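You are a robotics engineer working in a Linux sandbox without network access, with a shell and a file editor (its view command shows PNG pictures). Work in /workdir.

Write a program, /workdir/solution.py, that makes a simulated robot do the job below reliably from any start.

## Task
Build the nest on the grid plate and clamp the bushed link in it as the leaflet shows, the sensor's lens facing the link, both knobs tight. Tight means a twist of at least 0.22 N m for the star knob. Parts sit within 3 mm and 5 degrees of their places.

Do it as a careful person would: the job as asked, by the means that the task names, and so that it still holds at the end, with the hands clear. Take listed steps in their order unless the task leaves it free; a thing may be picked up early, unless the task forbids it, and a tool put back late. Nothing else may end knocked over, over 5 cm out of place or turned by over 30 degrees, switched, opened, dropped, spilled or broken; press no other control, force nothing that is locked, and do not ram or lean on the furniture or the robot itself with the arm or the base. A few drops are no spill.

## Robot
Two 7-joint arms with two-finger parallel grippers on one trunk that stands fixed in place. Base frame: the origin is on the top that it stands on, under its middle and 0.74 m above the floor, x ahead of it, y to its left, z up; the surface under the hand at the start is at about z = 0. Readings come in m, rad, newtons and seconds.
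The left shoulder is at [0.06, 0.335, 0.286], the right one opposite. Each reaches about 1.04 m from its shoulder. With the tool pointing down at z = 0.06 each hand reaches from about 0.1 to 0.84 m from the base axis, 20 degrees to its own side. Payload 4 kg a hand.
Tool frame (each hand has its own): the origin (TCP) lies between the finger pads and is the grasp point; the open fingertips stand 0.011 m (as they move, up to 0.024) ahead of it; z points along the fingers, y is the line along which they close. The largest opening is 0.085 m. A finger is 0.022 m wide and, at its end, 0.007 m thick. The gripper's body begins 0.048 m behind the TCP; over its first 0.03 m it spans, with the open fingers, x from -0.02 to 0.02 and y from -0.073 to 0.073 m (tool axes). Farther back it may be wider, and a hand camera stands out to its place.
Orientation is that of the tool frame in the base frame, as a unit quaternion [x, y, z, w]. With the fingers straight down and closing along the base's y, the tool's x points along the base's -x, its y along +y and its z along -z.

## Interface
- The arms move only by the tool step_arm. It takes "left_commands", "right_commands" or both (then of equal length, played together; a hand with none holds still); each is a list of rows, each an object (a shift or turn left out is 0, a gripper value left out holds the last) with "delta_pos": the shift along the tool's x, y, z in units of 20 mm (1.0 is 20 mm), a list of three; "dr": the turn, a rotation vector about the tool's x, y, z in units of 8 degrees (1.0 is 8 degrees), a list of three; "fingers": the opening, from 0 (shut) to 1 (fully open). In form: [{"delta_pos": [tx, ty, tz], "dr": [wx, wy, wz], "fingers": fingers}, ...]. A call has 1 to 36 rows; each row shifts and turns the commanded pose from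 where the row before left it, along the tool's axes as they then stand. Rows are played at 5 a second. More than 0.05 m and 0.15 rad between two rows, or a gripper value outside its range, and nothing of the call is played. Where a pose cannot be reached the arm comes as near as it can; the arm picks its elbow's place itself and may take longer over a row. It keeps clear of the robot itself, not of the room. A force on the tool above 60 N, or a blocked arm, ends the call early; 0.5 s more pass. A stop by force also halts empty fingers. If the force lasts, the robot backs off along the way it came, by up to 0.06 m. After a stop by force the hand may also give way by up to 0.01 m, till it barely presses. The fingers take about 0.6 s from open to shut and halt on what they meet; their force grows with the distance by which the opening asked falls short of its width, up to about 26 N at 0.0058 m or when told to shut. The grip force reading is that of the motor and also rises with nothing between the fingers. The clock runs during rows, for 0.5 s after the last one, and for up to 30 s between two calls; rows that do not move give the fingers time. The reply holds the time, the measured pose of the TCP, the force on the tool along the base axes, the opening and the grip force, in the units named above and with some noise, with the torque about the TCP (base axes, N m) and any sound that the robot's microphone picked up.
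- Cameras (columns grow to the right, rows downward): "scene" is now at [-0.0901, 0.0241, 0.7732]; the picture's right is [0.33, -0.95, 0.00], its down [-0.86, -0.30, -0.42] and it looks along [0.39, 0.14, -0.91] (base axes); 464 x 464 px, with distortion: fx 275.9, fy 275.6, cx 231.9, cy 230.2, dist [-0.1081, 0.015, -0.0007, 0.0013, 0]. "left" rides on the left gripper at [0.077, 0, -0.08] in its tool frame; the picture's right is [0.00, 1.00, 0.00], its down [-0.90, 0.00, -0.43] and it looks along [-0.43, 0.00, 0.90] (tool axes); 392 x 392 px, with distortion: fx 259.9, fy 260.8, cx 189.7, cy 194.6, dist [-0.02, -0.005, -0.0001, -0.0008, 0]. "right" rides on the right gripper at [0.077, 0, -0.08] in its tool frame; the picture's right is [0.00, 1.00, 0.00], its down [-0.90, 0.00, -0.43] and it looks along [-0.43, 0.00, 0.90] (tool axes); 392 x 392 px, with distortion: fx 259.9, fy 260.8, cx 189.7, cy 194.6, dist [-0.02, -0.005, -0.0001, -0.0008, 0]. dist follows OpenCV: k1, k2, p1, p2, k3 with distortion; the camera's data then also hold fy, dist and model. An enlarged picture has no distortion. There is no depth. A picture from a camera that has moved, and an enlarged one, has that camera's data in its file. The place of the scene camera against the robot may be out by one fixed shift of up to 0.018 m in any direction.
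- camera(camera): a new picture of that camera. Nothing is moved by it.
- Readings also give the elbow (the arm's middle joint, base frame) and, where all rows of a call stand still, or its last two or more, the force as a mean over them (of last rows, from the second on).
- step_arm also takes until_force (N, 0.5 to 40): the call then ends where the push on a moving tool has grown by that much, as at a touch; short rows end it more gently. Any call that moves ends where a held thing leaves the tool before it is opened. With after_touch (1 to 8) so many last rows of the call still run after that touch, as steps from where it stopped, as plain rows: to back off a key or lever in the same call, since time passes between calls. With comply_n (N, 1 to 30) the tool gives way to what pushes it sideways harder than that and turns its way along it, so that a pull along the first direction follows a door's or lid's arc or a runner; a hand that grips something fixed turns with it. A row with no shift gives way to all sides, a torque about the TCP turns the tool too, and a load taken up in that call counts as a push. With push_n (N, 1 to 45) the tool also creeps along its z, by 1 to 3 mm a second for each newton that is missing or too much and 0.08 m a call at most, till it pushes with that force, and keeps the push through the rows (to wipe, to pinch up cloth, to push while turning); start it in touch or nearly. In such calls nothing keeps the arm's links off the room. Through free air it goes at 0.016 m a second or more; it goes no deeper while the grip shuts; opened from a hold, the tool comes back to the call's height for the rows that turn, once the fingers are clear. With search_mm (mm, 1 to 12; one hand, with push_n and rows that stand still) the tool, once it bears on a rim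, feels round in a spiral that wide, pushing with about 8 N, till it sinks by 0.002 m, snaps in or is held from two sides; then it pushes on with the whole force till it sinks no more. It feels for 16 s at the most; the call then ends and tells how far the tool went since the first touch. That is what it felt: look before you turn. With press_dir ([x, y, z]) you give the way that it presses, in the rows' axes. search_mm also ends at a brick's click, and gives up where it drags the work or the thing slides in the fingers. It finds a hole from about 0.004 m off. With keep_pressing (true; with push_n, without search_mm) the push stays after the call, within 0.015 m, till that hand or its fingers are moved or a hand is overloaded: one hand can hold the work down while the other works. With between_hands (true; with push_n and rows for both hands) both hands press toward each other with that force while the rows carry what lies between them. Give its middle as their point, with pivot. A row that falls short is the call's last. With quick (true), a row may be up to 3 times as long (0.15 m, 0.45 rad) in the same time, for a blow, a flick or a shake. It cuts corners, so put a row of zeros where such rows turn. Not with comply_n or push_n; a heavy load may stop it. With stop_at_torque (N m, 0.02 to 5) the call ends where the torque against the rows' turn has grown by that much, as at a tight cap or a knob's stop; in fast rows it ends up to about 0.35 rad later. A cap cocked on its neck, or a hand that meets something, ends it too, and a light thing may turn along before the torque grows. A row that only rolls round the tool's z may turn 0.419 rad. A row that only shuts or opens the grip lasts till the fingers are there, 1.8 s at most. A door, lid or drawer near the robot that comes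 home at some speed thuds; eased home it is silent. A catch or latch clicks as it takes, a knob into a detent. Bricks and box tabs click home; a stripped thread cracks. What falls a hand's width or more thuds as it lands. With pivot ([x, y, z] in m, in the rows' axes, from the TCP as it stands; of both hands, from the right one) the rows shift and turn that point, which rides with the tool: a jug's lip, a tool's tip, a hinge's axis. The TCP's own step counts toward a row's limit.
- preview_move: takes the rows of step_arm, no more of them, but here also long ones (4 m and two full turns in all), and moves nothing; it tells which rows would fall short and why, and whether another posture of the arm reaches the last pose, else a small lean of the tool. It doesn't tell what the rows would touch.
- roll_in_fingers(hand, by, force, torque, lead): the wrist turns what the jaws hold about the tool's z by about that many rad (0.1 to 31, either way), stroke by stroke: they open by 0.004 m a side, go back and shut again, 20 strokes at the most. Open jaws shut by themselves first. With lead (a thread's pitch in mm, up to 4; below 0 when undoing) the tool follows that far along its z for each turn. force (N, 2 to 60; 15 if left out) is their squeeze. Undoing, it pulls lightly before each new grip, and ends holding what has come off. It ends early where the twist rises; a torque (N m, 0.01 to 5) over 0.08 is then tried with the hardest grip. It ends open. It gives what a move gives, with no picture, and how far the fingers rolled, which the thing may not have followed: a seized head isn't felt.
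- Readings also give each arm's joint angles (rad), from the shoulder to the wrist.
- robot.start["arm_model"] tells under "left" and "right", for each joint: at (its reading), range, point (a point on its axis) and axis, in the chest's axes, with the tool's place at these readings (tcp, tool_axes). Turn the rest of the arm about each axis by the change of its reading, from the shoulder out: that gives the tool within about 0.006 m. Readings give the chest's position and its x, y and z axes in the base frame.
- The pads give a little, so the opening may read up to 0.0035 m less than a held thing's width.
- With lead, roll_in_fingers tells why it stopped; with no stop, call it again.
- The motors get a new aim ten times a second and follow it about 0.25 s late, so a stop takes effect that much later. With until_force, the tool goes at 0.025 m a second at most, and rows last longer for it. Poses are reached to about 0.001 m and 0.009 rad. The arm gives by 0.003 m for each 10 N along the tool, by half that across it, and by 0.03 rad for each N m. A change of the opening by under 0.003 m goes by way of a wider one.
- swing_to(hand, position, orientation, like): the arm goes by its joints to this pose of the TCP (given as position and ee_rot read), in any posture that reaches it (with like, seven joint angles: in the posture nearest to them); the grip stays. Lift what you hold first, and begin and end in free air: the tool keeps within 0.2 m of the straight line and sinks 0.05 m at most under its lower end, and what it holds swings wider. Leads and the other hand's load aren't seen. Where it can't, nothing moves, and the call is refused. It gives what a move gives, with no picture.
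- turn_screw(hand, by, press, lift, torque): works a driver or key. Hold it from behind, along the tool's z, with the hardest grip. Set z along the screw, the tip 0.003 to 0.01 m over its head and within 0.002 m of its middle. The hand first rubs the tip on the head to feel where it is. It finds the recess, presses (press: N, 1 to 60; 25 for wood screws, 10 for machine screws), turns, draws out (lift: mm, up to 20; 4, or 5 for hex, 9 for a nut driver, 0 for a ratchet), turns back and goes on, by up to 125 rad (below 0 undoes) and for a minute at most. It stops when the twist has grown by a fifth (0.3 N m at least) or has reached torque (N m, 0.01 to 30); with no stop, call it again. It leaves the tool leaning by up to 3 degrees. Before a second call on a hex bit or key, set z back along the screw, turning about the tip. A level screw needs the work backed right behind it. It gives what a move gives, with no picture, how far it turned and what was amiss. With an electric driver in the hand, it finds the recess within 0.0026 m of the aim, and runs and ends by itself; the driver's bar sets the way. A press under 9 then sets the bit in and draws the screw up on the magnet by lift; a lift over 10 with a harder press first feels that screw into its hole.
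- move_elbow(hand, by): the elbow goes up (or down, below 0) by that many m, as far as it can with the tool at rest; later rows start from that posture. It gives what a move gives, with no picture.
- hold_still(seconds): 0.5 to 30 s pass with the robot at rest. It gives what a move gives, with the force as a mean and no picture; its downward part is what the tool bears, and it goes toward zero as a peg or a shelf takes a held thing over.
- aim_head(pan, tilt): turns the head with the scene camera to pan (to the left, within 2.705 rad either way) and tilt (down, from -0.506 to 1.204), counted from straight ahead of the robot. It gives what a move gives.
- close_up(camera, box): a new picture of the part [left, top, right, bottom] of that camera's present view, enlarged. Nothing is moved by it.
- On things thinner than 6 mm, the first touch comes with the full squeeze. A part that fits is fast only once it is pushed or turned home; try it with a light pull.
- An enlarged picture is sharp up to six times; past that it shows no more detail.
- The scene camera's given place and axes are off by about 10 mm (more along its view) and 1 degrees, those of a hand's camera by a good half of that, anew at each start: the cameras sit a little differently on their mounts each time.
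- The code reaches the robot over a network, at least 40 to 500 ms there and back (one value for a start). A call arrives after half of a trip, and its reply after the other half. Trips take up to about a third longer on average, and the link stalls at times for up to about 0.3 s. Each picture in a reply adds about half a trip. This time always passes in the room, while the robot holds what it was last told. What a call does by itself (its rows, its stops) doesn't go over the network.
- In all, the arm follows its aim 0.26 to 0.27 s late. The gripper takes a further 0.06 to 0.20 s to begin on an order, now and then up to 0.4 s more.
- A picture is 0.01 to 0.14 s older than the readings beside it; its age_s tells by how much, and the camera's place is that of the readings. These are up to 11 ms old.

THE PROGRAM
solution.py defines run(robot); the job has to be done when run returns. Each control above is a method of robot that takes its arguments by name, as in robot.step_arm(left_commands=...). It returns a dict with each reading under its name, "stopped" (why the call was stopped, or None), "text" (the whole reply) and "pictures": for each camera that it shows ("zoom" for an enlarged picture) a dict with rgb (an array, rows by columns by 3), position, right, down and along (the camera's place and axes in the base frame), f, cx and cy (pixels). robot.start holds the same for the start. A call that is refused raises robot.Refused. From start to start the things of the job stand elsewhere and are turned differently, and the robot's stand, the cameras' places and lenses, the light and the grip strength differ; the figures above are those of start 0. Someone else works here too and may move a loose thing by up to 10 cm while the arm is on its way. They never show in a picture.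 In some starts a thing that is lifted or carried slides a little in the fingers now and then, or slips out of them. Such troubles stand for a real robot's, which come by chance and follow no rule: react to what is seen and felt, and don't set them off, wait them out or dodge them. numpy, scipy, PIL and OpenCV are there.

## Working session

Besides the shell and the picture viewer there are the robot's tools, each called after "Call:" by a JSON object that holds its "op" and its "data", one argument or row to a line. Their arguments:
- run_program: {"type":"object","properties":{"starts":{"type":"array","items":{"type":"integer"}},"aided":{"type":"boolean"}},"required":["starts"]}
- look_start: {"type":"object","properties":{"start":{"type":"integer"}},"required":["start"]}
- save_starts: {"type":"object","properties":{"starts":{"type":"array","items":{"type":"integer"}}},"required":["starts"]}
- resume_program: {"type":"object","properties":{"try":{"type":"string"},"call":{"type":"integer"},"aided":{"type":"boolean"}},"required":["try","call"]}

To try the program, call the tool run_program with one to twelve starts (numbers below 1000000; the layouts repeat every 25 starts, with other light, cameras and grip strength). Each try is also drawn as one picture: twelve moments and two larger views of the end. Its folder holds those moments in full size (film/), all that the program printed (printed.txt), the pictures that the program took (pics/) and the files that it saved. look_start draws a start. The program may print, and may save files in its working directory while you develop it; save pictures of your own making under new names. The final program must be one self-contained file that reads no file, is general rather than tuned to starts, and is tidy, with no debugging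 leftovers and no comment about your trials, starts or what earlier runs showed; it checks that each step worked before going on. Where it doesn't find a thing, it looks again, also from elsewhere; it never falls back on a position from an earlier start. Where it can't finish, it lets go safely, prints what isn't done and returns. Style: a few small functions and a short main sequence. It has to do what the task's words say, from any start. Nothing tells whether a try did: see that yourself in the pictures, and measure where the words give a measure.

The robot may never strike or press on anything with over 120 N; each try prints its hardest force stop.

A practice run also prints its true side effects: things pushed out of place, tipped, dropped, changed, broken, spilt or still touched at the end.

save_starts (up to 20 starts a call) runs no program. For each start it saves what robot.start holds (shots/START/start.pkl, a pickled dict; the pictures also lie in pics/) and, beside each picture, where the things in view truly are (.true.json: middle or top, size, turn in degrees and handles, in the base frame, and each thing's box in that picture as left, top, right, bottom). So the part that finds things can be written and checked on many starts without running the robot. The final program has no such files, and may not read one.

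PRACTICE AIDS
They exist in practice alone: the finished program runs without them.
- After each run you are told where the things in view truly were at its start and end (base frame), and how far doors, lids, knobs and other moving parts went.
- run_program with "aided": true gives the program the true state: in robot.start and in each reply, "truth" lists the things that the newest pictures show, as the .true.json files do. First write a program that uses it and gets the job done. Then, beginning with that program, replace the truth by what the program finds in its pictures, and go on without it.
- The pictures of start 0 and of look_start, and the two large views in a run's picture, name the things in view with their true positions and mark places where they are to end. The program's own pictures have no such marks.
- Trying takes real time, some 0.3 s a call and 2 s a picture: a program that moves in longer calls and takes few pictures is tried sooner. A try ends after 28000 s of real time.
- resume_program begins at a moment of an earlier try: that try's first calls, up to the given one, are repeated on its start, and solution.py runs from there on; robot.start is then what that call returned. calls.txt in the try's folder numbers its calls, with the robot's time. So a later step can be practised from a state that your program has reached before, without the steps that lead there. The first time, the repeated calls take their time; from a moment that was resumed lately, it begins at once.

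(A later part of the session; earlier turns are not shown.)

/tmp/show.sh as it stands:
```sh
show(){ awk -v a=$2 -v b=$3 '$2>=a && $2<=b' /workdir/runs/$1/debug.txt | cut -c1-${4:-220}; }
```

```bash
cd /workdir; cat src/65_search.py src/70_plan.py; cat dev/x6.py dev/rec.py
```

```text
# ---------------------------------------------------------------- keeping track of the loose things

def close_up(camera, thing):
    return camera.look(thing.middle, thing.shape.radius + 0.012)


def confirm(cell, camera, view):
    """Checks the loose things that a view shows: updates their poses, forgets those that are gone."""
    for part in [part for part in cell.parts if not part.placed]:
        view.things = [thing for thing in cell.obstacles() if thing is not part]
        if part.upright and KINDS[part.kind].tint != "blue" and not grounded(cell, part):
            cell.lose(part)
            continue
        if view.scale(part.middle) < 500 or in_sight(view, part) < (0.35 if part.kind == "board" else 0.7):
            continue
        share, seen = refit(cell, part, [view], 2 * MM if part.upright else 0.5 * MM)
        doubtful = share < SURE or apart(seen.pose, part.pose) > 3 * MM or not filled([view], seen)
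        if doubtful and part.shape.radius < 0.1:
            share, seen = refit(cell, part, [close_up(camera, part)], 3 * MM if part.upright else 0.5 * MM)
        if share < FAINT:
            note(f"The {part.kind} is no longer where it was.")
            cell.lose(part)
        elif part.upright and share > SURE and (doubtful or seen.sharpness > part.sharpness):
            part.pose, part.sharpness = seen.pose, seen.sharpness


def study(cell, camera, view):
    """Checks the known things against a view, then looks in it for missing ones that stand upright."""
    confirm(cell, camera, view)
    for kinds in (["board"], ["stand"], ["link", "strap"], ["bush", "knob", "sensor", "pin", "pad", "washer", "post"]):
        readings = [recognise(cell, [view], kind, seed, True)
                    for kind in kinds if kind in cell.missing() for seed in seeds(cell, view, kind)]
        for share, thing in sorted(filter(None, readings), key=lambda reading: -reading.share):
            view.things = cell.obstacles()
            if share > LIKELY and thing.kind in cell.missing() and plausible(cell, [view], thing):
                if thing.shape.radius < 0.1:
                    share, thing = refit(cell, thing, [close_up(camera, thing)], 2 * MM, COARSE[1:])
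                if share > (LIKELY if thing.kind == "stand" else SURE):
                    cell.parts.append(thing)


def vantage(cell, target, distance, unlike=None):
    """Brings a hand's camera to where it sees round the target, from another side than unlike."""
    spots = target + distance * np.array([(0, 0, 0.05), (0.1, 0, 0.05), (-0.1, 0, 0.05), (0, 0.1, 0.05), (0, -0.1, 0.05)])
    others = [thing for thing in cell.obstacles() if np.linalg.norm(thing.middle - target) > 0.01]
    effort = lambda arm: abs(np.linalg.norm(target - arm.linkage.points[0]) - 0.4) + 0.2 * arm.parked
    for arm in sorted(cell.arms, key=effort):
        poses, choices = viewpoints(arm, target, range(-180, 180, 20), (-15, 0, 15, 30), (distance, distance + 0.06))
        eyes = (poses @ CAMERA)[:, :3, 3]
        hidden = np.mean([np.any([thing.hides(eyes, spot) for thing in others], 0) for spot in spots], 0)
        costs = 10 * hidden + (choices[:, 1] / 20) ** 2 + 15 * (choices[:, 2] - distance)
        if unlike is not None:
            costs += 10 * ramp(unit(eyes - target) @ unit(unlike - target), 0.6, 1)
        if take_viewpoint(arm, poses, costs):
            return arm
    return None


def two_views(cell, target, reach):
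    """Close views of a place from two sides, as far as the arms can get there."""
    views = []
    for _ in range(2):
        arm = vantage(cell, target, 0.16 + reach, views[0].eye if views else None)
        if arm:
            views.append(arm.look(target, reach))
    return views


def inspect(cell, guess):
    """Looks closely at what may be a thing in any attitude, and notes it if it is."""
    if guess.kind not in cell.missing() or embedded(cell, guess):
        return
    views = two_views(cell, guess.middle, guess.shape.radius + 0.025)
    if len(views) < 2:
        return
    readings = [refit(cell, guess, views, 5 * MM, WIDE)] * (not guess.upright)
    for kind in sorted(cell.missing(), key=lambda kind: kind != guess.kind):
        if KINDS[kind].tint == KINDS[guess.kind].tint:
            readings += [recognise(cell, views, kind, guess.middle, upright) for upright in {True, guess.upright}]
    readings = [reading for reading in readings if reading and plausible(cell, views, reading.thing)]
    best = max(readings, key=lambda reading: reading.share + 0.04 * reading.thing.upright, default=None)
    if best and best.share > LIKELY:
        cell.parts.append(best.thing)


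def suspects(cell, camera, views):
    """Readings of the views' unexplained patches as missing things in any attitude, the best first."""
    readings = []
    for kind in sorted(cell.missing(), key=lambda kind: len(attitudes(kind, False))):
        patches, tried = [(view, seed) for view in views for seed in seeds(cell, view, kind)[:4]], []
        for view, seed in patches:
            explained = any(share > SURE and thing.hides(seed[None], view.eye, -5 * MM)[0] for share, thing in readings)
            if explained or sum(np.linalg.norm(seed - other) < 0.02 for other in tried) > 1:
                continue
            tried.append(seed)
            reading = recognise(cell, [view], kind, seed, KINDS[kind].tint == "blue")
            if reading and reading.share > LIKELY:
                readings.append(refit(cell, reading.thing, [close_up(camera, reading.thing)], 3 * MM))
    return sorted(readings, key=lambda reading: -reading.share)


def trail_views(cell, trails):
    """Views of the places where things got lost."""
    for trail in trails:
        arm = vantage(cell, trail * (1, 1, 0) + 0.02 * UP, 0.3)
        if arm:
            yield arm, [arm.look()]


def bench_views(cell, distance, overview, most):
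    """Views that cover the bench: an overview in tiles, then the hands' views of what it leaves out."""
    points = bench_points(cell, 0.03).reshape(-1, 3) + 0.015 * UP
    spans = np.linalg.norm(points[:, None] - points, axis=-1)
    unseen = np.exp(-np.sum((local(cell.plate.pose, points)[:, :2] / (0.4, 0.7)) ** 2, 1))
    for count in range(most):
        if overview and count == 0:
            for arm in cell.arms:
                arm.park()
            camera, views = cell, [cell.look(place(cell.plate.pose, np.array([x, y, -0.02])), 0.22)
                                   for y in (0.42, 0.15, -0.15, -0.42) for x in (0.17, -0.15)]
        else:
            unseen *= clearance(np.c_[points, 0 * unseen][:, None], cell.obstacles()).min(1) > 0.01
            gains = np.exp(-(spans / (0.35 * distance)) ** 2) @ unseen
            if gains.max() < 1:
                return
            unseen[spans[gains.argmax()] < 0.2 * distance] = 0
            camera = vantage(cell, points[gains.argmax()], distance)
            views = [camera.look()] if camera else []
        yield camera, views
        for view in views:
            view.things = cell.fixtures + cell.room
            unseen[view.sees(points, 0.01) & view.sees(points + 0.03 * UP, 0.01)] = 0


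def search(cell):
    """Looks for the missing things: where they got lost, all over the bench, then from closer."""
    trails, cell.trails = cell.trails, []
    for sweep in (trail_views(cell, trails), bench_views(cell, 0.34, True, 9), bench_views(cell, 0.26, False, 22)):
        doubts = []
        for camera, views in sweep if cell.missing() else ():
            for view in views:
                study(cell, camera, view)
            readings = suspects(cell, camera, views)
            doubts += [reading for reading in readings if FAINT < reading.share < SURE]
            for reading in readings:
                if reading.share >= SURE:
                    inspect(cell, reading.thing)
            if not cell.missing():
                break
        for reading in sorted(doubts, key=lambda reading: -reading.share)[:4]:
            inspect(cell, reading.thing)
    cell.trails = []


# ---------------------------------------------------------------- planning grips

ROUND = range(0, 360, 15)


def across(width, height, bites, yaws=(0,), cost=0.0, along=0):
    """Grips on a level line through a part (mm). Bites tell how far the tips reach past the line."""
    return [(turn("z", yaw) @ shift(along * MM, 0, height * MM), width * MM, bite * MM, cost + 1.2 * rank)
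            for yaw in yaws for rank, bite in enumerate(bites)]


GRIPS = {
    "pad": across(23.8, 27, (9, 6, 3)) + across(23.8, 19, (4,), cost=3),
    "pin": across(23.8, 27, (9, 6, 3)) + across(23.8, 19, (4,), cost=3),
    "post": across(19.8, 42, (11, 6, 3)) + across(19.8, 30, (6, 3), cost=1.5),
    "sensor": across(22, 48, (11, 7, 4), (90, 270)) + across(22, 30, (6, 3), (90, 270), 2)
              + across(22, 48, (9, 4), (0, 180), 3) + across(22, 28, (6, 3), (0, 180), 4),
    "link": across(48, 27, (8, 5), (90, 270)) + across(48, 27, (8,), (45, 135, 225, 315), 1),
    "bush": across(35.8, 31, (4, 2)) + across(28.2, 12, (6,), cost=4),
    "strap": across(24, 7, (4.5, 3), (90,)) + across(24, 7, (4.5,), (90,), 3, 25) + across(24, 7, (4.5,), (90,), 3, -25),
    "washer": across(26, 4, (2.8, 2)),
    "knob": across(35, 15, (6, 3)) + across(35, 19, (2,), cost=2),
}
# The turns about its own axis that make no difference to gripping or seating a part.
SPINS = {kind: [0] if kind in ("sensor", "link") else [0, 180] if kind == "strap" else ROUND for kind in GRIPS}

Hold = namedtuple("Hold", "cost pose width opening")       # pose: the tool's in the part's frame
Goals = namedtuple("Goals", "poses costs seats")           # seats: how many of the first are the seat
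Plan = namedtuple("Plan", "cost part arm hold goals")


@cache
def swept_balls(width, opening):
    """The gripper's bulk as it comes to a part and shuts on it."""
    return gripper_balls(opening) + (0, 0, tip_ahead(width) - tip_ahead(opening), 0)


def off_itself(kind, options):
    """Those of the holds, all of one width and opening, that keep the open fingers off the part."""
    balls = carried(swept_balls(options[0].width, options[0].opening), np.array([hold.pose for hold in options]))
    least = min(1.5 * MM, 0.3 * (options[0].opening - options[0].width))
    return [hold for hold, gap in zip(options, clearance(balls, [Thing(kind, np.eye(4))])) if gap > least]


@cache
def holds(kind):
    """The proper ways to hold a part, best first."""
    found, tilts = [], [(tilt, DOWN @ turn("y", tilt)) for tilt in range(-180, 180, 10)]
    for line, width, bite, cost in GRIPS[kind]:
        for play, play_cost in ((10 * MM, 0), (5 * MM, 1.5)):
            found += off_itself(kind, [Hold(cost + play_cost + 1.5 * bool(aside) + abs(tilt) / 100,
                                            line @ turned @ shift(aside, 0, bite - tip_ahead(width)), width, width + play)
                                       for tilt, turned in tilts for aside in (0, 5 * MM, -5 * MM)])
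    return sorted(found, key=lambda hold: hold.cost)


def makeshift_holds(part, chance):
    """Pinches from above, tried at random, for a part that lies where no proper hold has room."""
    skin, found = part.shape.scatter(20000, 0, 0.5 * MM), []
    for _ in range(9000):
        tips = nudge([0, 0, 0, *chance.normal(0, 0.25, 2), 0]) @ turn("z", chance.uniform(0, 360)) @ DOWN
        tips[:3, 3] = part.middle + chance.normal(0, 0.2 * part.shape.radius, 3)
        tips = inverse(part.pose) @ tips
        points = local(tips, skin)
        points = points[(np.abs(points[:, 0]) < 11 * MM) & (points[:, 2] < 0)]
        firm = points[(np.abs(points[:, 0]) < 9 * MM) & (points[:, 2] < -2 * MM), 1]
        if len(firm) < 30 or np.ptp(points[:, 1]) > min(np.ptp(firm) + 1.5 * MM, 0.07):
            continue
        low, high = points[:, 1].min(), points[:, 1].max()
        skew = points[points[:, 1] < low + 2 * MM].mean(0) - points[points[:, 1] > high - 2 * MM].mean(0)
        width, play = round(high - low, 3), chance.choice([3, 5, 8]) * MM
        cost = (4 + 9 * MM / play + (np.hypot(*skew[::2]) / (0.2 * width)) ** 2 + (8 * MM / points[:, 2].min()) ** 2
                + (local(tips, part.shape.middle)[0] / 0.02) ** 2)
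        if cost < 20:
            found += off_itself(part.kind, [Hold(cost, tips @ shift(0, (low + high) / 2, -tip_ahead(width)), width, width + play)])
    return sorted(found, key=lambda hold: hold.cost)


def crowding(gaps, far=0.02):
    """The cost of passing close to things; without end where a gap is too small."""
    cost = lambda gap: (3 * MM / np.clip(gap, 1e-4, far)) ** 1.5
    return np.sum(np.where(gaps > 0.7 * MM, cost(gaps) - cost(far), np.inf), -1)


def hand_costs(cell, part, hold, tools, limits):
    """The costs of coming to the tool poses from above, as far as the gripper alone goes."""
    things, balls = [thing for thing in cell.obstacles() if thing is not part], swept_balls(hold.width, hold.opening)
    slants = np.degrees(np.arccos(np.clip(-tools[:, 2, 2], -1, 1)))
    costs = np.where(slants < 72, (slants / 35) ** 2 + (tools[:, 2, 1] / 0.3) ** 2, np.inf)
    gaps = np.full((len(tools), len(things)), 0.02)
    for height in (0, 0.012, 0.03):
        good = np.flatnonzero(costs + crowding(gaps) < limits)
        if not len(good):
            break
        gaps[good] = np.minimum(gaps[good], clearance(carried(balls, shift(z=height) @ tools[good]), things, 0.02))
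    return costs + crowding(gaps)


def arm_costs(arm, part, hold, tools, costs, limit):
    """Adds what the arm's posture costs, for the cheaper ones of the tool poses."""
    costs = costs + failure_costs(arm, tools)
    good = np.flatnonzero(costs < limit)
    good, result = good[np.argsort(costs[good])[:48]], np.full(len(tools), np.inf)
    if len(good):
        joints, reached = arm.linkage.solve(tools[good])
        easy = reached & (costs[good] + strain(joints) < limit)
        good, joints = good[easy], joints[easy]
    if len(good):
        above, reached = arm.linkage.solve(shift(z=HOVER) @ tools[good], joints)
        balls = swept_balls(hold.width, hold.opening)
        gaps = arm.gaps(np.vstack([joints, above]), balls[balls[:, 3] > 24 * MM], part)
        extra = (crowding(gaps / 4, 0.01).reshape(2, -1).max(0) + np.maximum(strain(joints), strain(above))
                 + 0.1 * np.abs(joints - arm.joints).max(1))
        result[good] = np.where(reached, costs[good] + extra, np.inf)
    return result


def best_goal(arm, part, hold, goals, limit):
    """The cost and the index of the best goal for a part that is held so."""
    extras = goals.costs.copy()
    if part.kind == "knob" and (np.hypot(*place(hold.pose, 0.015 * UP)[:2]) > 2 * MM or lean(hold.pose) < 177):
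        extras[:goals.seats] = np.inf       # the wrist can only turn a knob that lies on its axis
    tools = goals.poses @ hold.pose
    costs = arm_costs(arm, part, hold, tools, extras + hand_costs(arm.cell, part, hold, tools, limit - extras), limit)
    return costs.min(), costs.argmin()


def plan_transfer(cell, part, options, goals, limit):
    """The best of the holds with which the part can be taken and brought to one of the goals, or None."""
    spins, best = np.array([turn("z", spin) for spin in SPINS[part.kind]]), None
    for hold in options:
        spare = limit - hold.cost - goals.costs.min() - 0.5
        if spare < 0:
            break
        tools = part.pose @ spins @ hold.pose
        hand = hand_costs(cell, part, hold, tools, spare)
        for arm in cell.arms if hand.min() < spare else ():
            starts = hold.cost + 0.3 * arm.parked + arm_costs(arm, part, hold, tools, hand, spare)
            if starts.min() + goals.costs.min() < limit:
                cost = starts.min() + best_goal(arm, part, hold, goals, limit - starts.min())[0]
                if cost < limit:
                    limit, best = cost, Plan(cost, part, arm, hold._replace(pose=spins[starts.argmin()] @ hold.pose), goals)
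    return best


def free_spots(cell, part):
    """A few open places on the bench: new ones, handy for the arms, near the part and the plate."""
    points = bench_points(cell, 0.025).reshape(-1, 3)
    x, y, _ = local(cell.plate.pose, points).T
    things = [thing for thing in cell.obstacles()[1:] if thing is not part]
    gaps = clearance(np.c_[points + 0.02 * UP, 0 * x][:, None], things, 0.25).min(1) - part.shape.radius
    reaches = [np.linalg.norm(points[:, :2] - arm.linkage.points[0, :2], axis=1) for arm in cell.arms]
    costs = (0.6 * np.linalg.norm(points - part.middle, axis=1) + np.hypot(x, y)
             + 2 * np.min(np.abs(np.array(reaches) - 0.42), 0) + 10 * np.maximum(0.08 - gaps, 0))
    costs[(gaps < 0.012) | (points[:, 2] > 0) | (x < -0.28) | (x > 0.3) | (np.abs(y) > 0.5)] = np.inf
    for spot in [part.middle] + cell.stopovers:
        costs += 2 * (np.linalg.norm(points[:, :2] - spot[:2], axis=1) < 0.07)
    spots = []
    while len(spots) < 5 and np.isfinite(costs.min()):
        spots.append(points[costs.argmin()])
        costs[np.linalg.norm(points - spots[-1], axis=1) < 0.12] = np.inf
    return spots


def righting_costs(cell, poses):
    """How hard it is for the arms to take a part that lies so from above its top end."""
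    ways = np.array([turn("z", np.degrees(np.arctan2(pose[1, 2], pose[0, 2]))) @ turn("y", 45) @ DOWN for pose in poses])
    ways[:, :3, 3] = poses[:, :3, 3]
    costs = []
    for arm in cell.arms:
        for flip in (0, 180):
            joints, reached = arm.linkage.solve(ways @ turn("z", flip))
            balls = gripper_balls(0.03)
            costs.append(np.where(reached, strain(joints), 15)
                         + crowding(arm.gaps(joints, balls[balls[:, 3] > 24 * MM], arm.load) / 4, 0.01))
    return np.minimum(np.min(costs, 0), 15)


def goals_for(cell, part, seat, detour_cost):
    """Where a part may be brought: to its seat, or else onto the bench, upright or lying handily."""
    seats = [seat @ turn("z", spin) for spin in (SPINS[part.kind] if seat is not None else ())]
    spots = [shift(*spot) for spot in free_spots(cell, part)]
    laid = lambda attitude: [spot @ resting(part.kind, turn("z", yaw) @ attitude) for spot in spots for yaw in ROUND]
    ranks = 0.5 * np.repeat(np.arange(len(spots)), len(ROUND))
    poses, costs = seats + laid(np.eye(4)), np.r_[np.zeros(len(seats)), detour_cost + ranks]
    if lean(part.pose) > 20 and spots:
        attitudes = [shift(*-part.pose[:3, 3]) @ part.pose]
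        if lean(part.pose) > 120:
            attitudes = [turn("y", 90) @ turn("z", spin) for spin in range(0, 360, 90)]
        for attitude in attitudes:
            poses += laid(attitude)
            costs = np.r_[costs, 2 * detour_cost + ranks + righting_costs(cell, np.array(poses[-len(ranks):]))]
    return Goals(np.array(poses), costs, len(seats))


def lying_on(cell, part):
    """The parts whose middles lie over a part."""
    return [other for other in cell.parts
            if other.middle[2] > part.middle[2] and part.hides(other.middle[None], part.middle - 10 * UP)[0]]


def next_plan(cell, kind, seat, attempt):
    """What to take next so as to fill the seat: a part for it, or one that is in the way."""
    loose = sorted((part for part in cell.parts if part.kind in GRIPS and not part.placed), key=lambda part: not part.upright)
    in_nest = [part for part in loose if np.abs(local(cell.plate.pose, part.middle)[:2] / (0.105, 0.13)).max() < 1]
    wanted = ([part for part in in_nest if not any(other in in_nest for other in lying_on(cell, part))]
              or [part for part in loose if part.kind == kind])
    near = [part for part in loose if part not in wanted
            and any(np.linalg.norm(part.middle - other.middle) < part.shape.radius + 0.08 for other in wanted)]
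    best = None
    for parts, proper, limit in ((wanted, True, 50), (wanted, False, 70), (near, True, 40)):
        for part in parts:
            goals = goals_for(cell, part, seat if part.kind == kind and proper else None, 12 + 4 * attempt)
            options = holds(part.kind) if proper else makeshift_holds(part, cell.chance)
            if len(goals.poses):
                best = plan_transfer(cell, part, options, goals, best.cost if best else limit + 10 * attempt) or best
        if best:
            return best
    raise Trouble(f"no way to take a {kind} was found")
for n in ('settle','calibrate','calibrate_scene','inspect','suspects','search','next_plan','take','see_grip','bring','set_down','press_home','tighten','misfit','unload','sight'): traced(n)
_st=study
def study(cell,camera,view):
    old=list(cell.parts); _st(cell,camera,view); dbg('study',view.cam,brief([p for p in cell.parts if p not in old]),cell.missing())
_in=inspect
def inspect(cell,g):
    old=list(cell.parts); _in(cell,g); dbg('  inspected',brief([p for p in cell.parts if p not in old]))
_rf=refit
def refit(cell,thing,views,*a,**k):
    r=_rf(cell,thing,views,*a,**k)
    if TAG[0] in('misfit','sight') and views[0].scale(thing.middle)>2500: dbg('    refit',brief(r),'d',np.round((r.thing.middle-thing.middle)*1000,1),'dh %.1f'%(heading(r.thing.pose)-heading(thing.pose)))
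    return r
_fit=fit
def fit(shape,pose,views,*a,**k):
    r=_fit(shape,pose,views,*a,**k)
    if TAG[0]=='see_grip':
        T=inverse(views[0].tool); dbg('    inhand %.2f'%r[1],np.round((place(T@r[0],shape.middle)-place(T@pose,shape.middle))*1000,1),np.round(np.degrees(twist_of(T@r[0]@inverse(T@pose))[3:]),1))
    return r
_call=Cell.call; NC=[0]
def call(self,name,**a):
    NC[0]+=1
    r=_call(self,name,**a)
    if name not in('camera','close_up') and (TAG[0] in('take','set_down','press_home','tighten') or r['stopped']):
        s='left' if 'left_commands' in a else a.get('hand','right')
        dbg('      #%d'%NC[0],name,{k:v for k,v in a.items() if 'commands' not in k and k not in('hand','press_dir','position','like','orientation')},np.round(np.array(r[s+'_position'])*1000,1),'F',r[s+'_force'],'open %.1f'%(r[s+'_opening']*1000),str(r['stopped'])[:170])
    return r
Cell.call=call
_run=run
def run(robot):
    try: _run(robot)
    finally:
        save(CELL[0]); print('t',CELL[0].readings['t'],'real %.0f'%(_tm.time()-T0),'calls',NC[0])

# ---- dev only
import pickle as _pk, time as _tm
np.set_printoptions(suppress=True,linewidth=200,precision=3)
LOG=[]; TRUTH={}
def _keep(cam,v,cell):
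    v.cam=cam
    LOG.append(dict(cam=cam,tag=TAG[0],pic=LASTPIC[0],given=v.given.copy(),pose=v.pose.copy(),tool=getattr(v,'tool',None),t=cell.readings['t'],
        rd={k:x for k,x in cell.readings.items() if k not in('pictures','arm_model','text')},
        things=[(t.kind,t.pose.copy(),t.placed,t.upright) for t in cell.obstacles()],white=v.white,
        grips={a.side:(a.load.kind,a.grip.copy()) for a in cell.arms if a.load is not None}))
    return v
TAG=['']; LASTPIC=[None]
_pic=Cell.picture
def _p(self,*a,**k):
    LASTPIC[0]=_pic(self,*a,**k); return LASTPIC[0]
Cell.picture=_p
_al=Arm.look
Arm.look=lambda self,*a,**k:_keep(self.side,_al(self,*a,**k),self.cell)
_cl=Cell.look
Cell.look=lambda self,*a,**k:_keep('scene',_cl(self,*a,**k),self)
_tr=Arm.travel
def _travel(self,goal,joints=None,*a,**k):
    t=self.cell.readings['t']; _tr(self,goal,joints,*a,**k)
    dbg('  travel',self.side,goal[:3,3],'off %.1f'%(self.off(goal)*1000),'dt %.1f'%(self.cell.readings['t']-t),'' if joints is None else 'dq %.2f'%np.abs(joints-self.reading('joint angles')).max())
Arm.travel=_travel
DBG=open('debug.txt','w'); T0=_tm.time(); CELL=[None]
def dbg(*a): print('%5.0f %5.0f %3d'%(_tm.time()-T0,CELL[0].readings['t'] if CELL[0] else 0,len(LOG)),*a,file=DBG,flush=True)
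_ci=Cell.__init__
def _init(self,robot): _ci(self,robot); CELL[0]=self
Cell.__init__=_init
def note(text):
    dbg('NOTE',text)
    if not text.startswith('A '): print('%.0f'%CELL[0].readings['t'],text[:150])
def brief(x):
    if isinstance(x,Plan): return 'plan %s %s cost %.1f hold %.1f slant %.0f w%.0f open %.0f'%(brief(x.part),x.arm.side,x.cost,x.hold.cost,180-lean(x.part.pose@x.hold.pose),x.hold.width*1000,x.hold.opening*1000)
    if isinstance(x,Thing): return '%s%s l%.0f h%.0f'%(x.kind,np.round(x.middle*1000,1),lean(x.pose),heading(x.pose))
    if isinstance(x,Reading): return '%.2f %s'%(x.share,brief(x.thing))
    if type(x).__name__=='Goals': return ''
    if isinstance(x,(list,tuple)) and type(x).__name__!='Plan': return '['+', '.join(map(brief,x))+']'
    if isinstance(x,Arm): return x.side
    if isinstance(x,(str,bool,np.bool_,int,type(None))): return str(x)
    if isinstance(x,float): return '%.4g'%x
    if type(x).__name__=='Plan': return 'plan %s %s cost %.1f hold %.1f slant %.0f w%.0f open %.0f'%(brief(x.part),x.arm.side,x.cost,x.hold.cost,180-lean(x.part.pose@x.hold.pose),x.hold.width*1000,x.hold.opening*1000)
    return ''
def traced(name,enter=True):
    f=globals()[name]
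    def g(*a,**k):
        old=TAG[0]
        if enter: TAG[0]=name; dbg('>',name,*[brief(x) for x in a])
        try: r=f(*a,**k)
        finally: TAG[0]=old
        if r is not None: dbg('<',name,brief(r))
        return r
    globals()[name]=g
def save(cell,**k):
    _pk.dump(dict(log=LOG,mounts={a.side:a.mount for a in cell.arms},scene=cell.mount,plate=cell.plate.pose,start=cell.robot.start,final=[(t.kind,t.pose,t.placed,t.upright) for t in cell.obstacles()],**k),open('log.pkl','wb'))
```

```bash
cd /workdir; cat src/[0-9]*.py > /tmp/clean.py; python3 - <<'E'
import ast,collections,re
src=open('/tmp/clean.py').read(); t=ast.parse(src)
defs=[]
for n in ast.walk(t):
    if isinstance(n,(ast.FunctionDef,ast.ClassDef)): defs.append(n.name)
for n in t.body:
    if isinstance(n,ast.Assign):
        for x in n.targets:
            for y in ast.walk(x):
                if isinstance(y,ast.Name): defs.append(y.id)
for d in defs:
    c=len(re.findall(r'\b'+d+r'\b',src))
    if c<2: print('unused',d)
# unused args / locals
for f in ast.walk(t):
    if isinstance(f,ast.FunctionDef):
        loads={n.id for n in ast.walk(f) if isinstance(n,ast.Name) and isinstance(n.ctx,ast.Load)}
        stores={n.id for n in ast.walk(f) if isinstance(n,ast.Name) and isinstance(n.ctx,ast.Store)}|{a.arg for a in f.args.args}
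        u=stores-loads-{'_','self'}
        if u: print(f.name,u)
print(max(map(len,src.splitlines())), sum(len(l)>120 for l in src.splitlines()))
print([ (f.name,f.end_lineno-f.lineno+1) for f in ast.walk(t) if isinstance(f,ast.FunctionDef) and f.end_lineno-f.lineno>24])
E
head -c 300 solution.py; tail -3 solution.py
```

```text
unused run
137 12
[('adjust', 33)]
"""Builds the nest for link C-52 on the grid plate and clamps the bushed link in it.

The plate's holes calibrate the cameras. Every part is found by fitting the outline of its
solid model to the pictures, gripped in a pose that is checked for reach and clearance, seen
again in the fingers, felt hom    try: _run(robot)
    finally:
        save(CELL[0]); print('t',CELL[0].readings['t'],'real %.0f'%(_tm.time()-T0),'calls',NC[0])
```

Call:
{"op": "run_program", "data": {
  "starts": [32,33,34,36,37,39]
}}

```text
start 32: the program ran to its end; ended at 1403 s after 473 calls; force stops 0; side effects: none; picture: runs/023_start32/film.png
truly, at the start (base frame, m): rest pad middle [0.559, 0.487, 0.019], turned 48.0 degrees; rest pad middle [0.169, 0.374, 0.019], turned 99.0 degrees; rest pad middle [0.485, 0.463, 0.019], turned -65.0 degrees; part sensor middle [0.273, 0.318, 0.016], turned 68.0 degrees; locating pin middle [0.423, 0.483, 0.012], turned 82.0 degrees; locating pin middle [0.427, 0.361, 0.03], turned -73.0 degrees; heel post middle [0.411, 0.199, 0.027], turned -11.0 degrees; heel post middle [0.431, 0.431, 0.027], turned 26.0 degrees; alloy link middle [0.099, -0.126, 0.017], turned 171.0 degrees; clamp strap middle [0.296, -0.093, 0.006], turned -131.0 degrees; thick washer middle [0.385, 0.515, 0.011], turned -90.0 degrees; clamp strap middle [0.364, -0.292, 0.006], turned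 -121.0 degrees; thick washer middle [0.385, 0.455, 0.011], turned -90.0 degrees; star knob middle [0.264, -0.207, 0.011], turned -102.0 degrees; star knob middle [0.429, -0.058, 0.011], turned -82.0 degrees; leaflet middle [0.562, 0.197, 0.133], turned -89.0 degrees
truly, at the end (base frame, m): part sensor middle [0.305, 0.25, 0.048], turned -90.0 degrees; heel post middle [0.355, 0.2, 0.045], turned -10.0 degrees; heel post middle [0.354, 0.1, 0.045], turned -46.0 degrees; alloy link middle [0.236, 0.151, 0.073], turned -90.0 degrees; orange bush middle [0.255, 0.15, 0.081], turned -139.0 degrees; clamp strap middle [0.305, 0.2, 0.078], turned -90.0 degrees; clamp strap middle [0.306, 0.1, 0.078], turned -90.0 degrees; thick washer middle [0.305, 0.099, 0.087], turned -180.0 degrees; star knob middle [0.305, 0.1, 0.101], turned -110.0 degrees; star knob middle [0.305, 0.2, 0.101], turned -163.0 degrees; blue parts board middle [0.277, 0.452, 0.011], turned -89.0 degrees; washer stand middle [0.385, 0.485, 0.006], turned -90.0 degrees
610 Another go at the sensor: the sensor does not show well in the fingers
898 The board is no longer where it was.
1403 The nest is built and both knobs are tight.
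t 1403.2 real 1750 calls 473

start 33: the program ran to its end; ended at 1287 s after 480 calls; force stops 0; side effects: none; picture: runs/023_start33/film.png
truly, at the start (base frame, m): rest pad middle [0.168, 0.249, 0.019], turned 49.0 degrees; rest pad middle [0.141, 0.328, 0.019], turned -4.0 degrees; rest pad middle [0.193, 0.33, 0.019], turned 155.0 degrees; part sensor middle [0.324, 0.364, 0.022], turned 27.0 degrees; locating pin middle [0.598, 0.614, 0.03], turned 156.0 degrees; heel post middle [0.543, 0.467, 0.027], turned 157.0 degrees; heel post middle [0.472, 0.346, 0.027], turned -8.0 degrees; alloy link middle [0.141, -0.046, 0.017], turned -95.0 degrees; orange bush middle [0.456, 0.631, 0.018], turned 48.0 degrees; clamp strap middle [0.265, -0.086, 0.006], turned -2.0 degrees; thick washer middle [0.476, 0.545, 0.011], turned -120.0 degrees; clamp strap middle [0.423, -0.103, 0.006], turned 162.0 degrees; thick washer middle [0.445, 0.494, 0.011], turned -120.0 degrees; star knob middle [0.318, -0.268, 0.011], turned 22.0 degrees; star knob middle [0.627, -0.17, 0.011], turned -112.0 degrees; leaflet middle [0.611, 0.165, 0.133], turned -87.0 degrees
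truly, at the end (base frame, m): rest pad middle [0.305, 0.15, 0.037], turned 48.0 degrees; part sensor middle [0.355, 0.3, 0.048], turned -90.0 degrees; locating pin middle [0.305, 0.1, 0.048], turned 113.0 degrees; heel post middle [0.405, 0.15, 0.045], turned 96.0 degrees; heel post middle [0.404, 0.25, 0.045], turned -38.0 degrees; alloy link middle [0.285, 0.199, 0.073], turned -90.0 degrees; orange bush middle [0.305, 0.199, 0.081], turned -72.0 degrees; clamp strap middle [0.354, 0.15, 0.078], turned 90.0 degrees; clamp strap middle [0.355, 0.249, 0.078], turned -90.0 degrees; thick washer middle [0.355, 0.15, 0.087], turned -136.0 degrees; star knob middle [0.355, 0.25, 0.101], turned 91.0 degrees; star knob middle [0.355, 0.15, 0.101], turned -73.0 degrees; figure seven punch middle [0.309, -0.77, 0.03], turned -90.0 degrees; blue parts board middle [0.34, 0.5, 0.011], turned -88.0 degrees; figure one punch middle [0.361, -0.77, 0.03], turned -90.0 degrees; figure two punch middle [0.361, -0.81, 0.03], turned -90.0 degrees
1287 The nest is built and both knobs are tight.
t 1287.4 real 1699 calls 480

start 34: the program ran to its end; ended at 1327 s after 451 calls; force stops 0; side effects: none; picture: runs/023_start34/film.png
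truly, at the start (base frame, m): rest pad middle [0.361, 0.661, 0.019], turned 34.0 degrees; rest pad middle [0.182, 0.394, 0.019], turned 67.0 degrees; rest pad middle [0.225, 0.495, 0.019], turned -125.0 degrees; part sensor middle [0.448, 0.418, 0.03], turned 74.0 degrees; locating pin middle [0.245, 0.655, 0.03], turned 6.0 degrees; locating pin middle [0.583, 0.575, 0.03], turned 84.0 degrees; heel post middle [0.214, 0.298, 0.027], turned -137.0 degrees; heel post middle [0.161, 0.298, 0.027], turned -178.0 degrees; alloy link middle [0.249, -0.191, 0.017], turned -112.0 degrees; orange bush middle [0.457, 0.355, 0.018], turned -80.0 degrees; clamp strap middle [0.378, -0.06, 0.006], turned -13.0 degrees; thick washer middle [0.431, 0.544, 0.011], turned -77.0 degrees; clamp strap middle [0.536, -0.094, 0.006], turned -105.0 degrees; thick washer middle [0.444, 0.485, 0.011], turned -77.0 degrees; star knob middle [0.253, -0.028, 0.011], turned 71.0 degrees; star knob middle [0.459, 0.185, 0.011], turned -13.0 degrees
truly, at the end (base frame, m): part sensor middle [0.355, 0.301, 0.048], turned -90.0 degrees; locating pin middle [0.305, 0.3, 0.048], turned 22.0 degrees; locating pin middle [0.305, 0.1, 0.048], turned -66.0 degrees; alloy link middle [0.285, 0.201, 0.073], turned -90.0 degrees; orange bush middle [0.305, 0.201, 0.081], turned -140.0 degrees; clamp strap middle [0.354, 0.251, 0.078], turned 90.0 degrees; thick washer middle [0.355, 0.151, 0.087], turned -93.0 degrees; clamp strap middle [0.356, 0.15, 0.078], turned -90.0 degrees; star knob middle [0.355, 0.25, 0.101], turned 103.0 degrees; star knob middle [0.355, 0.15, 0.101], turned 99.0 degrees; blue parts board middle [0.325, 0.495, 0.011], turned -90.0 degrees; washer stand middle [0.438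, 0.514, 0.006], turned -77.0 degrees
289 Another go at the pad: the fingers did not close on the pad
1327 The nest is built and both knobs are tight.
t 1326.6 real 1626 calls 451

start 36: the program ran to its end; ended at 1243 s after 509 calls; force stops 0; side effects: none; picture: runs/023_start36/film.png
truly, at the start (base frame, m): rest pad middle [0.156, 0.322, 0.019], turned 68.0 degrees; rest pad middle [0.252, 0.643, 0.019], turned -70.0 degrees; rest pad middle [0.158, 0.194, 0.019], turned 46.0 degrees; locating pin middle [0.435, 0.625, 0.03], turned 141.0 degrees; locating pin middle [0.52, 0.543, 0.03], turned -136.0 degrees; heel post middle [0.207, 0.365, 0.027], turned 35.0 degrees; heel post middle [0.187, 0.241, 0.027], turned -84.0 degrees; alloy link middle [0.184, -0.113, 0.017], turned -75.0 degrees; orange bush middle [0.501, 0.642, 0.018], turned 161.0 degrees; clamp strap middle [0.368, -0.309, 0.006], turned 49.0 degrees; thick washer middle [0.446, 0.532, 0.011], turned -78.0 degrees; clamp strap middle [0.305, -0.049, 0.006], turned -173.0 degrees; thick washer middle [0.459, 0.473, 0.011], turned -78.0 degrees; star knob middle [0.475, 0.046, 0.011], turned -63.0 degrees; star knob middle [0.353, -0.171, 0.011], turned 52.0 degrees; washer stand middle [0.452, 0.502, 0.006], turned -78.0 degrees
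truly, at the end (base frame, m): rest pad middle [0.305, 0.15, 0.037], turned -120.0 degrees; rest pad middle [0.305, 0.25, 0.037], turned 36.0 degrees; part sensor middle [0.355, 0.3, 0.048], turned -90.0 degrees; locating pin middle [0.305, 0.099, 0.048], turned -2.0 degrees; locating pin middle [0.305, 0.299, 0.048], turned -36.0 degrees; heel post middle [0.405, 0.25, 0.045], turned 35.0 degrees; heel post middle [0.405, 0.15, 0.045], turned -99.0 degrees; alloy link middle [0.284, 0.199, 0.073], turned -90.0 degrees; orange bush middle [0.304, 0.199, 0.081], turned 147.0 degrees; clamp strap middle [0.355, 0.15, 0.078], turned 90.0 degrees; thick washer middle [0.355, 0.249, 0.087], turned -159.0 degrees; clamp strap middle [0.355, 0.249, 0.078], turned -90.0 degrees; thick washer middle [0.355, 0.151, 0.087], turned -93.0 degrees; star knob middle [0.355, 0.15, 0.101], turned -83.0 degrees; star knob middle [0.355, 0.25, 0.101], turned 28.0 degrees; figure seven punch middle [0.309, -0.77, 0.03], turned -90.0 degrees
206 Another go at the pad: the pad slipped out of the fingers
748 Another go at the knob: the knob slipped out of the fingers
1243 The nest is built and both knobs are tight.
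t 1242.9 real 1597 calls 509

start 37: the program ran to its end; ended at 1327 s after 476 calls; force stops 0; side effects: none; picture: runs/023_start37/film.png
truly, at the start (base frame, m): rest pad middle [0.509, 0.537, 0.019], turned 93.0 degrees; rest pad middle [0.405, 0.352, 0.019], turned 120.0 degrees; rest pad middle [0.603, 0.533, 0.019], turned 167.0 degrees; part sensor middle [0.422, 0.299, 0.03], turned 111.0 degrees; locating pin middle [0.426, 0.431, 0.03], turned -121.0 degrees; locating pin middle [0.433, 0.521, 0.03], turned -162.0 degrees; heel post middle [0.289, 0.689, 0.027], turned 2.0 degrees; heel post middle [0.236, 0.752, 0.027], turned 169.0 degrees; alloy link middle [0.18, -0.076, 0.017], turned -71.0 degrees; orange bush middle [0.367, 0.723, 0.018], turned 80.0 degrees; clamp strap middle [0.311, -0.021, 0.006], turned 3.0 degrees; thick washer middle [0.431, 0.638, 0.011], turned -73.0 degrees; clamp strap middle [0.304, -0.209, 0.006], turned -169.0 degrees; thick washer middle [0.448, 0.581, 0.011], turned -73.0 degrees; star knob middle [0.403, 0.029, 0.011], turned -64.0 degrees; star knob middle [0.447, -0.127, 0.011], turned 49.0 degrees
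truly, at the end (base frame, m): part sensor middle [0.304, 0.35, 0.048], turned -89.0 degrees; heel post middle [0.355, 0.2, 0.045], turned 139.0 degrees; alloy link middle [0.235, 0.25, 0.073], turned -90.0 degrees; orange bush middle [0.256, 0.25, 0.081], turned 65.0 degrees; clamp strap middle [0.305, 0.3, 0.078], turned 90.0 degrees; clamp strap middle [0.304, 0.2, 0.078], turned -90.0 degrees; thick washer middle [0.305, 0.2, 0.087], turned -89.0 degrees; star knob middle [0.305, 0.3, 0.101], turned -66.0 degrees; star knob middle [0.305, 0.2, 0.101], turned 90.0 degrees; figure seven punch middle [0.259, -0.72, 0.03], turned -90.0 degrees; figure eight punch middle [0.259, -0.76, 0.03], turned -90.0 degrees; blue parts board middle [0.275, 0.545, 0.011], turned -90.0 degrees; figure one punch middle [0.311, -0.72, 0.03], turned -90.0 degrees; type block middle [0.285, -0.8, 0.01], turned -90.0 degrees; washer stand middle [0.439, 0.61, 0.006], turned -73.0 degrees
1327 The nest is built and both knobs are tight.
t 1327.0 real 1696 calls 476

start 39: the program ran to its end; ended at 1275 s after 480 calls; force stops 0; side effects: none; picture: runs/023_start39/film.png
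truly, at the start (base frame, m): rest pad middle [0.469, 0.283, 0.019], turned 28.0 degrees; rest pad middle [0.35, 0.666, 0.019], turned 168.0 degrees; rest pad middle [0.511, 0.599, 0.019], turned -51.0 degrees; part sensor middle [0.425, 0.38, 0.03], turned 16.0 degrees; locating pin middle [0.145, 0.34, 0.03], turned 160.0 degrees; locating pin middle [0.273, 0.649, 0.03], turned -94.0 degrees; heel post middle [0.21, 0.69, 0.027], turned -100.0 degrees; heel post middle [0.651, 0.509, 0.027], turned 166.0 degrees; alloy link middle [0.218, -0.061, 0.017], turned 96.0 degrees; orange bush middle [0.182, 0.143, 0.018], turned -68.0 degrees; clamp strap middle [0.39, -0.036, 0.006], turned -154.0 degrees; thick washer middle [0.423, 0.545, 0.011], turned -86.0 degrees; clamp strap middle [0.561, -0.067, 0.006], turned -42.0 degrees; thick washer middle [0.427, 0.485, 0.011], turned -86.0 degrees; star knob middle [0.335, -0.216, 0.011], turned 61.0 degrees; star knob middle [0.418, -0.198, 0.011], turned -164.0 degrees
truly, at the end (base frame, m): part sensor middle [0.355, 0.3, 0.048], turned -90.0 degrees; alloy link middle [0.285, 0.201, 0.073], turned -90.0 degrees; orange bush middle [0.305, 0.201, 0.081], turned -98.0 degrees; clamp strap middle [0.355, 0.25, 0.078], turned -90.0 degrees; thick washer middle [0.355, 0.151, 0.087], turned -102.0 degrees; clamp strap middle [0.356, 0.15, 0.078], turned 90.0 degrees; star knob middle [0.355, 0.25, 0.101], turned 106.0 degrees; star knob middle [0.355, 0.15, 0.101], turned -110.0 degrees; blue parts board middle [0.325, 0.495, 0.011], turned -90.0 degrees; figure one punch middle [0.361, -0.77, 0.03], turned -90.0 degrees; type block middle [0.335, -0.85, 0.01], turned -90.0 degrees; washer stand middle [0.425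, 0.515, 0.006], turned -86.0 degrees
1275 The nest is built and both knobs are tight.
t 1275.0 real 1562 calls 480
```

```bash
cd /workdir; . /tmp/show.sh; show 023_start32 570 680 170; echo ...; show 023_start32 885 935 170; echo; show 023_start34 270 300 170; grep -h "board\[" runs/023_start3[23]/debug.txt | cut -c1-200 | head
```

```text
  887   595  88       #247 step_arm {} [355.4 200.2 122.9] F [-0.9, 0.1, 0.0] open 32.9 None
  889   597  88       #248 swing_to {} [355.3 200.7 149.3] F [0.3, 0.4, 0.0] open 32.9 None
  892   600  88       #249 swing_to {} [297.5 314.7 153.4] F [-0.2, -0.1, -1.0] open 32.9 None
  894   602  88       #250 swing_to {} [297.2 314.2 100.7] F [0.1, -0.4, -0.9] open 32.9 None
  894   602  88   travel left [0.297 0.314 0.101] off 0.5 dt 6.2 
  894   602  88 > sight  left sensor[273.4 318.3  16.1] l82 h68
  896   602  89 study left [] []
  898   602  90     refit 0.71 sensor[272.8 318.6  15.1] l82 h68 d [-0.6  0.2 -1. ] dh -0.1
  899   604  90       #253 step_arm {} [297.2 314.9  79.9] F [0.1, -0.5, -0.3] open 32.9 None
  903   607  90       #254 step_arm {'until_force': 5} [297.4 314.5  50.4] F [0.6, -0.1, 0.9] open 32.9 None
  904   608  90       #255 step_arm {} [297.4 313.6  52. ] F [-0.8, -3.2, 4.7] open 22.4 None
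  907   610  90 > see_grip left
  909   610  91     inhand 0.26 [-0.3 -0.1 -0.2] [0.1 0.4 0.3]
  909   610  91     inhand 0.35 [ 0.  -0.1  0.7] [-0.5  3.3  0.3]
  910   610  91     inhand 0.27 [ 2.  -0.   0.8] [-0.2  1.2 -0. ]
  910   610  91     inhand 0.34 [-1.1  0.1 -0.5] [-0.1  3.5  0.1]
  910   610  91     inhand 0.31 [ 1.2 -0.   2.3] [-0.2  2.2  0.3]
  910   610  91     inhand 0.40 [-1.2  0.7 -0.5] [0.6 1.7 0.2]
  911   610  91     inhand 0.34 [-1.4 -0.4  0.5] [0.2 3.7 1. ]
  911   610  91     inhand 0.28 [-3.8  1.   4.5] [-0.2  1.4  0.7]
  911   610  91     inhand 0.30 [-4.2 -0.1  1.1] [-0.  -1.   0.1]
  911   610  91     inhand 0.45 [-3.   1.1  5. ] [-0.3  1.4  0.5]
  911   610  91 NOTE Another go at the sensor: the sensor does not show well in the fingers
  911   610  91 > unload  left
  911   610  91 > bring left 
  926   621  91   travel left [ 0.429 -0.204  0.077] off 0.8 dt 11.5 
  926   621  91 < bring [, False]
  926   621  91 > set_down  left 
  928   623  91       #262 step_arm {'until_force': 3} [ 429.8 -204.5   55.9] F [0.6, -0.6, -0.6] open 22.0 stopped in row 8 (left hand): the force on the tool changed by
  929   624  91       #263 step_arm {} [ 429.9 -204.8   56.1] F [0.3, 0.1, 0.3] open 32.8 None
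  931   626  91       #264 step_arm {} [ 429.4 -204.   106.4] F [0.6, -0.2, -0.2] open 32.8 None
  931   626  91 > inspect  sensor[ 450.6 -189.7   19.1] l82 h-67
  948   645  91   travel right [ 0.451 -0.191  0.144] off 0.6 dt 6.0 dq 0.01
  956   654  92   travel right [ 0.457 -0.157  0.139] off 0.4 dt 7.2 dq 0.04
  974   654  93   inspected [sensor[ 455.3 -195.5   10.9] l89 h-84]
  974   654  93 > search 
  974   654  93 > next_plan  sensor  1
  984   654  93 < next_plan plan sensor[ 455.3 -195.5   10.9] l89 h-84 left cost 9.3 hold 4.3 slant 49 w22 open 32
  984   654  93 > take  plan sensor[ 455.3 -195.5   10.9] l89 h-84 left cost 9.3 hold 4.3 slant 49 w22 open 32
...
 1221   885 121   travel left [0.305 0.2   0.15 ] off 0.6 dt 6.2 
 1221   885 121 > see_grip left
 1222   885 122     inhand 0.91 [-0.1  0.   0.1] [-0.1  0.4  0. ]
 1222   885 122     inhand 0.93 [-0.5  0.1  0.7] [-0.3  0.2  0. ]
 1222   885 122 < see_grip False
 1222   885 122 < bring [, True]
 1222   885 122 > press_home left 
 1224   886 122       #391 step_arm {} [304.4 200.7 129.7] F [-0.3, -1.1, 0.6] open 25.9 None
 1228   890 122       #392 step_arm {'until_force': 6} [305.1 200.5 109.6] F [1.1, 0.2, 0.7] open 25.9 stopped in row 13 (left hand): the force on the tool changed by as 
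 1228   890 122 < press_home True
 1228   890 122 > settle  left 
 1232   893 123 > misfit  washer[305.3 200.5  87.1] l0 h-90  []
 1232   893 123     refit 0.91 washer[305.2 200.7  86.5] l0 h-90 d [ 0.2  0.3 -0.4] dh 0.0
 1232   893 123 NOTE A washer is in its place.
 1232   893 123 > next_plan  washer  0
 1232   893 123 < next_plan plan washer[385.  455.2  11. ] l0 h0 left cost 1.3 hold 0.0 slant 0 w26 open 36
 1232   893 123 > take  plan washer[385.  455.2  11. ] l0 h0 left cost 1.3 hold 0.0 slant 0 w26 open 36
 1235   896 123       #396 swing_to {} [385.3 455.6 118.7] F [-0.7, -0.5, 0.1] open 35.6 None
 1236   898 123       #397 swing_to {} [384.5 455.3  83.3] F [0.0, 0.2, -0.3] open 35.6 None
 1236   898 123   travel left [0.385 0.455 0.083] off 0.6 dt 4.9 
 1236   898 123 > sight  left washer[385.  455.2  11. ] l0 h0
 1237   898 124 NOTE The board is no longer where it was.
 1239   898 124 study left [] ['board']
 1241   898 125     refit 0.95 washer[384.7 455.3  11. ] l0 h0 d [-0.4  0.1  0. ] dh 0.0
 1242   901 125       #400 step_arm {} [384.9 455.6  63.9] F [0.4, -0.8, 0.0] open 35.6 None
 1244   903 125       #401 step_arm {'until_force': 5} [384.7 455.6  33.6] F [0.3, 0.6, 1.0] open 35.6 None
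 1245   904 125       #402 step_arm {} [384.8 455.6  33.8] F [0.0, -0.2, -0.7] open 26.2 None
 1247   906 125 > see_grip left
 1248   906 126     inhand 0.85 [-0.2 -0.  -0. ] [0.  0.2 0. ]
 1248   906 126     inhand 0.84 [-0.6 -0.   0.5] [ 0.  -0.1 -0. ]
 1248   906 126 < see_grip False
 1248   906 126 > bring left 
 1255   914 126   travel left [0.305 0.1   0.151] off 0.4 dt 7.2 
 1255   914 126 > see_grip left
 1256   914 127     inhand 0.88 [-0.2 -0.  -0. ] [-0.   0.3  0. ]
 1256   914 127     inhand 0.87 [-0.8  0.   0.8] [-0.2 -0.2 -0. ]
 1256   914 127 < see_grip False
 1256   914 127 < bring [, True]
 1256   914 127 > press_home left 
 1258   916 127       #409 step_arm {} [305.4 100.3 130.3] F [-0.1, 0.0, 1.0] open 26.2 None
 1260   918 127       #410 step_arm {'until_force': 6} [306.   99.8 115.6] F [0.1, 0.2, 0.1] open 26.2 stopped in row 10 (left hand): the force on the tool changed by as 

  404   271  52       #116 swing_to {} [424.5 184.  399.3] F [0.4, 0.2, 0.6] open 34.4 None
  408   278  52       #117 swing_to {} [186.3 390.3  95.2] F [-0.1, -0.5, 1.4] open 34.4 None
  408   278  52   travel right [0.186 0.39  0.094] off 1.0 dt 23.7 
  408   278  52 > sight  right pad[182.  394.5  19. ] l0 h0
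  409   278  53 study right [] []
  411   278  54     refit 0.87 pad[181.6 395.2  19. ] l0 h0 d [-0.4  0.7  0. ] dh 0.0
  412   281  54       #120 step_arm {} [186.2 390.1  72.1] F [-0.5, -0.2, 0.9] open 34.4 None
  415   283  54       #121 step_arm {'until_force': 5} [186.6 389.9  43.5] F [1.0, -1.1, -0.7] open 34.4 None
  416   285  54       #122 step_arm {} [185.9 389.7  43.7] F [-0.1, -0.2, -0.3] open 0.0 None
  417   286  54       #123 step_arm {} [185.9 389.6  43.6] F [0.3, -0.4, -0.9] open 33.9 None
  419   289  54       #124 step_arm {} [186.5 389.8  94.1] F [-0.1, -0.3, 0.0] open 33.9 None
  419   289  54 NOTE Another go at the pad: the fingers did not close on the pad
  419   289  54 > search 
  421   291  54   travel right [0.223 0.325 0.206] off 0.5 dt 2.0 dq 0.02
  426   292  56 study right [] ['pad']
  426   292  56 > suspects  right []
  431   292  57 < suspects [0.85 pad[138.6 411.4  12.5] l89 h158]
  431   292  57 > inspect  pad[138.6 411.4  12.5] l89 h158
  432   298  57   travel right [0.19  0.374 0.175] off 0.3 dt 5.9 dq 0.01
  168   106  31 study scene [board[274.9 445.1  11. ] l0 h90, stand[383.7 484.3   5.2] l0 h90, washer[385.2 455.4  11. ] l0 h0, washer[385.1 515.4  11. ] l0 h0, pad[485.1 463.5  19. ] l0 h0, pin[427.1
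 1308   946 129 study left [board[276.7 452.5  11. ] l0 h91] []
  141   104  30 study scene [board[340.4 500.3  11. ] l0 h92, stand[460.4 519.7   5.2] l0 h60, washer[445.7 493.7  11. ] l0 h0, bush[456.1 631.3  17.2] l0 h0, pin[598.1 614.4  30. ] l0 h0, washer[476.
```

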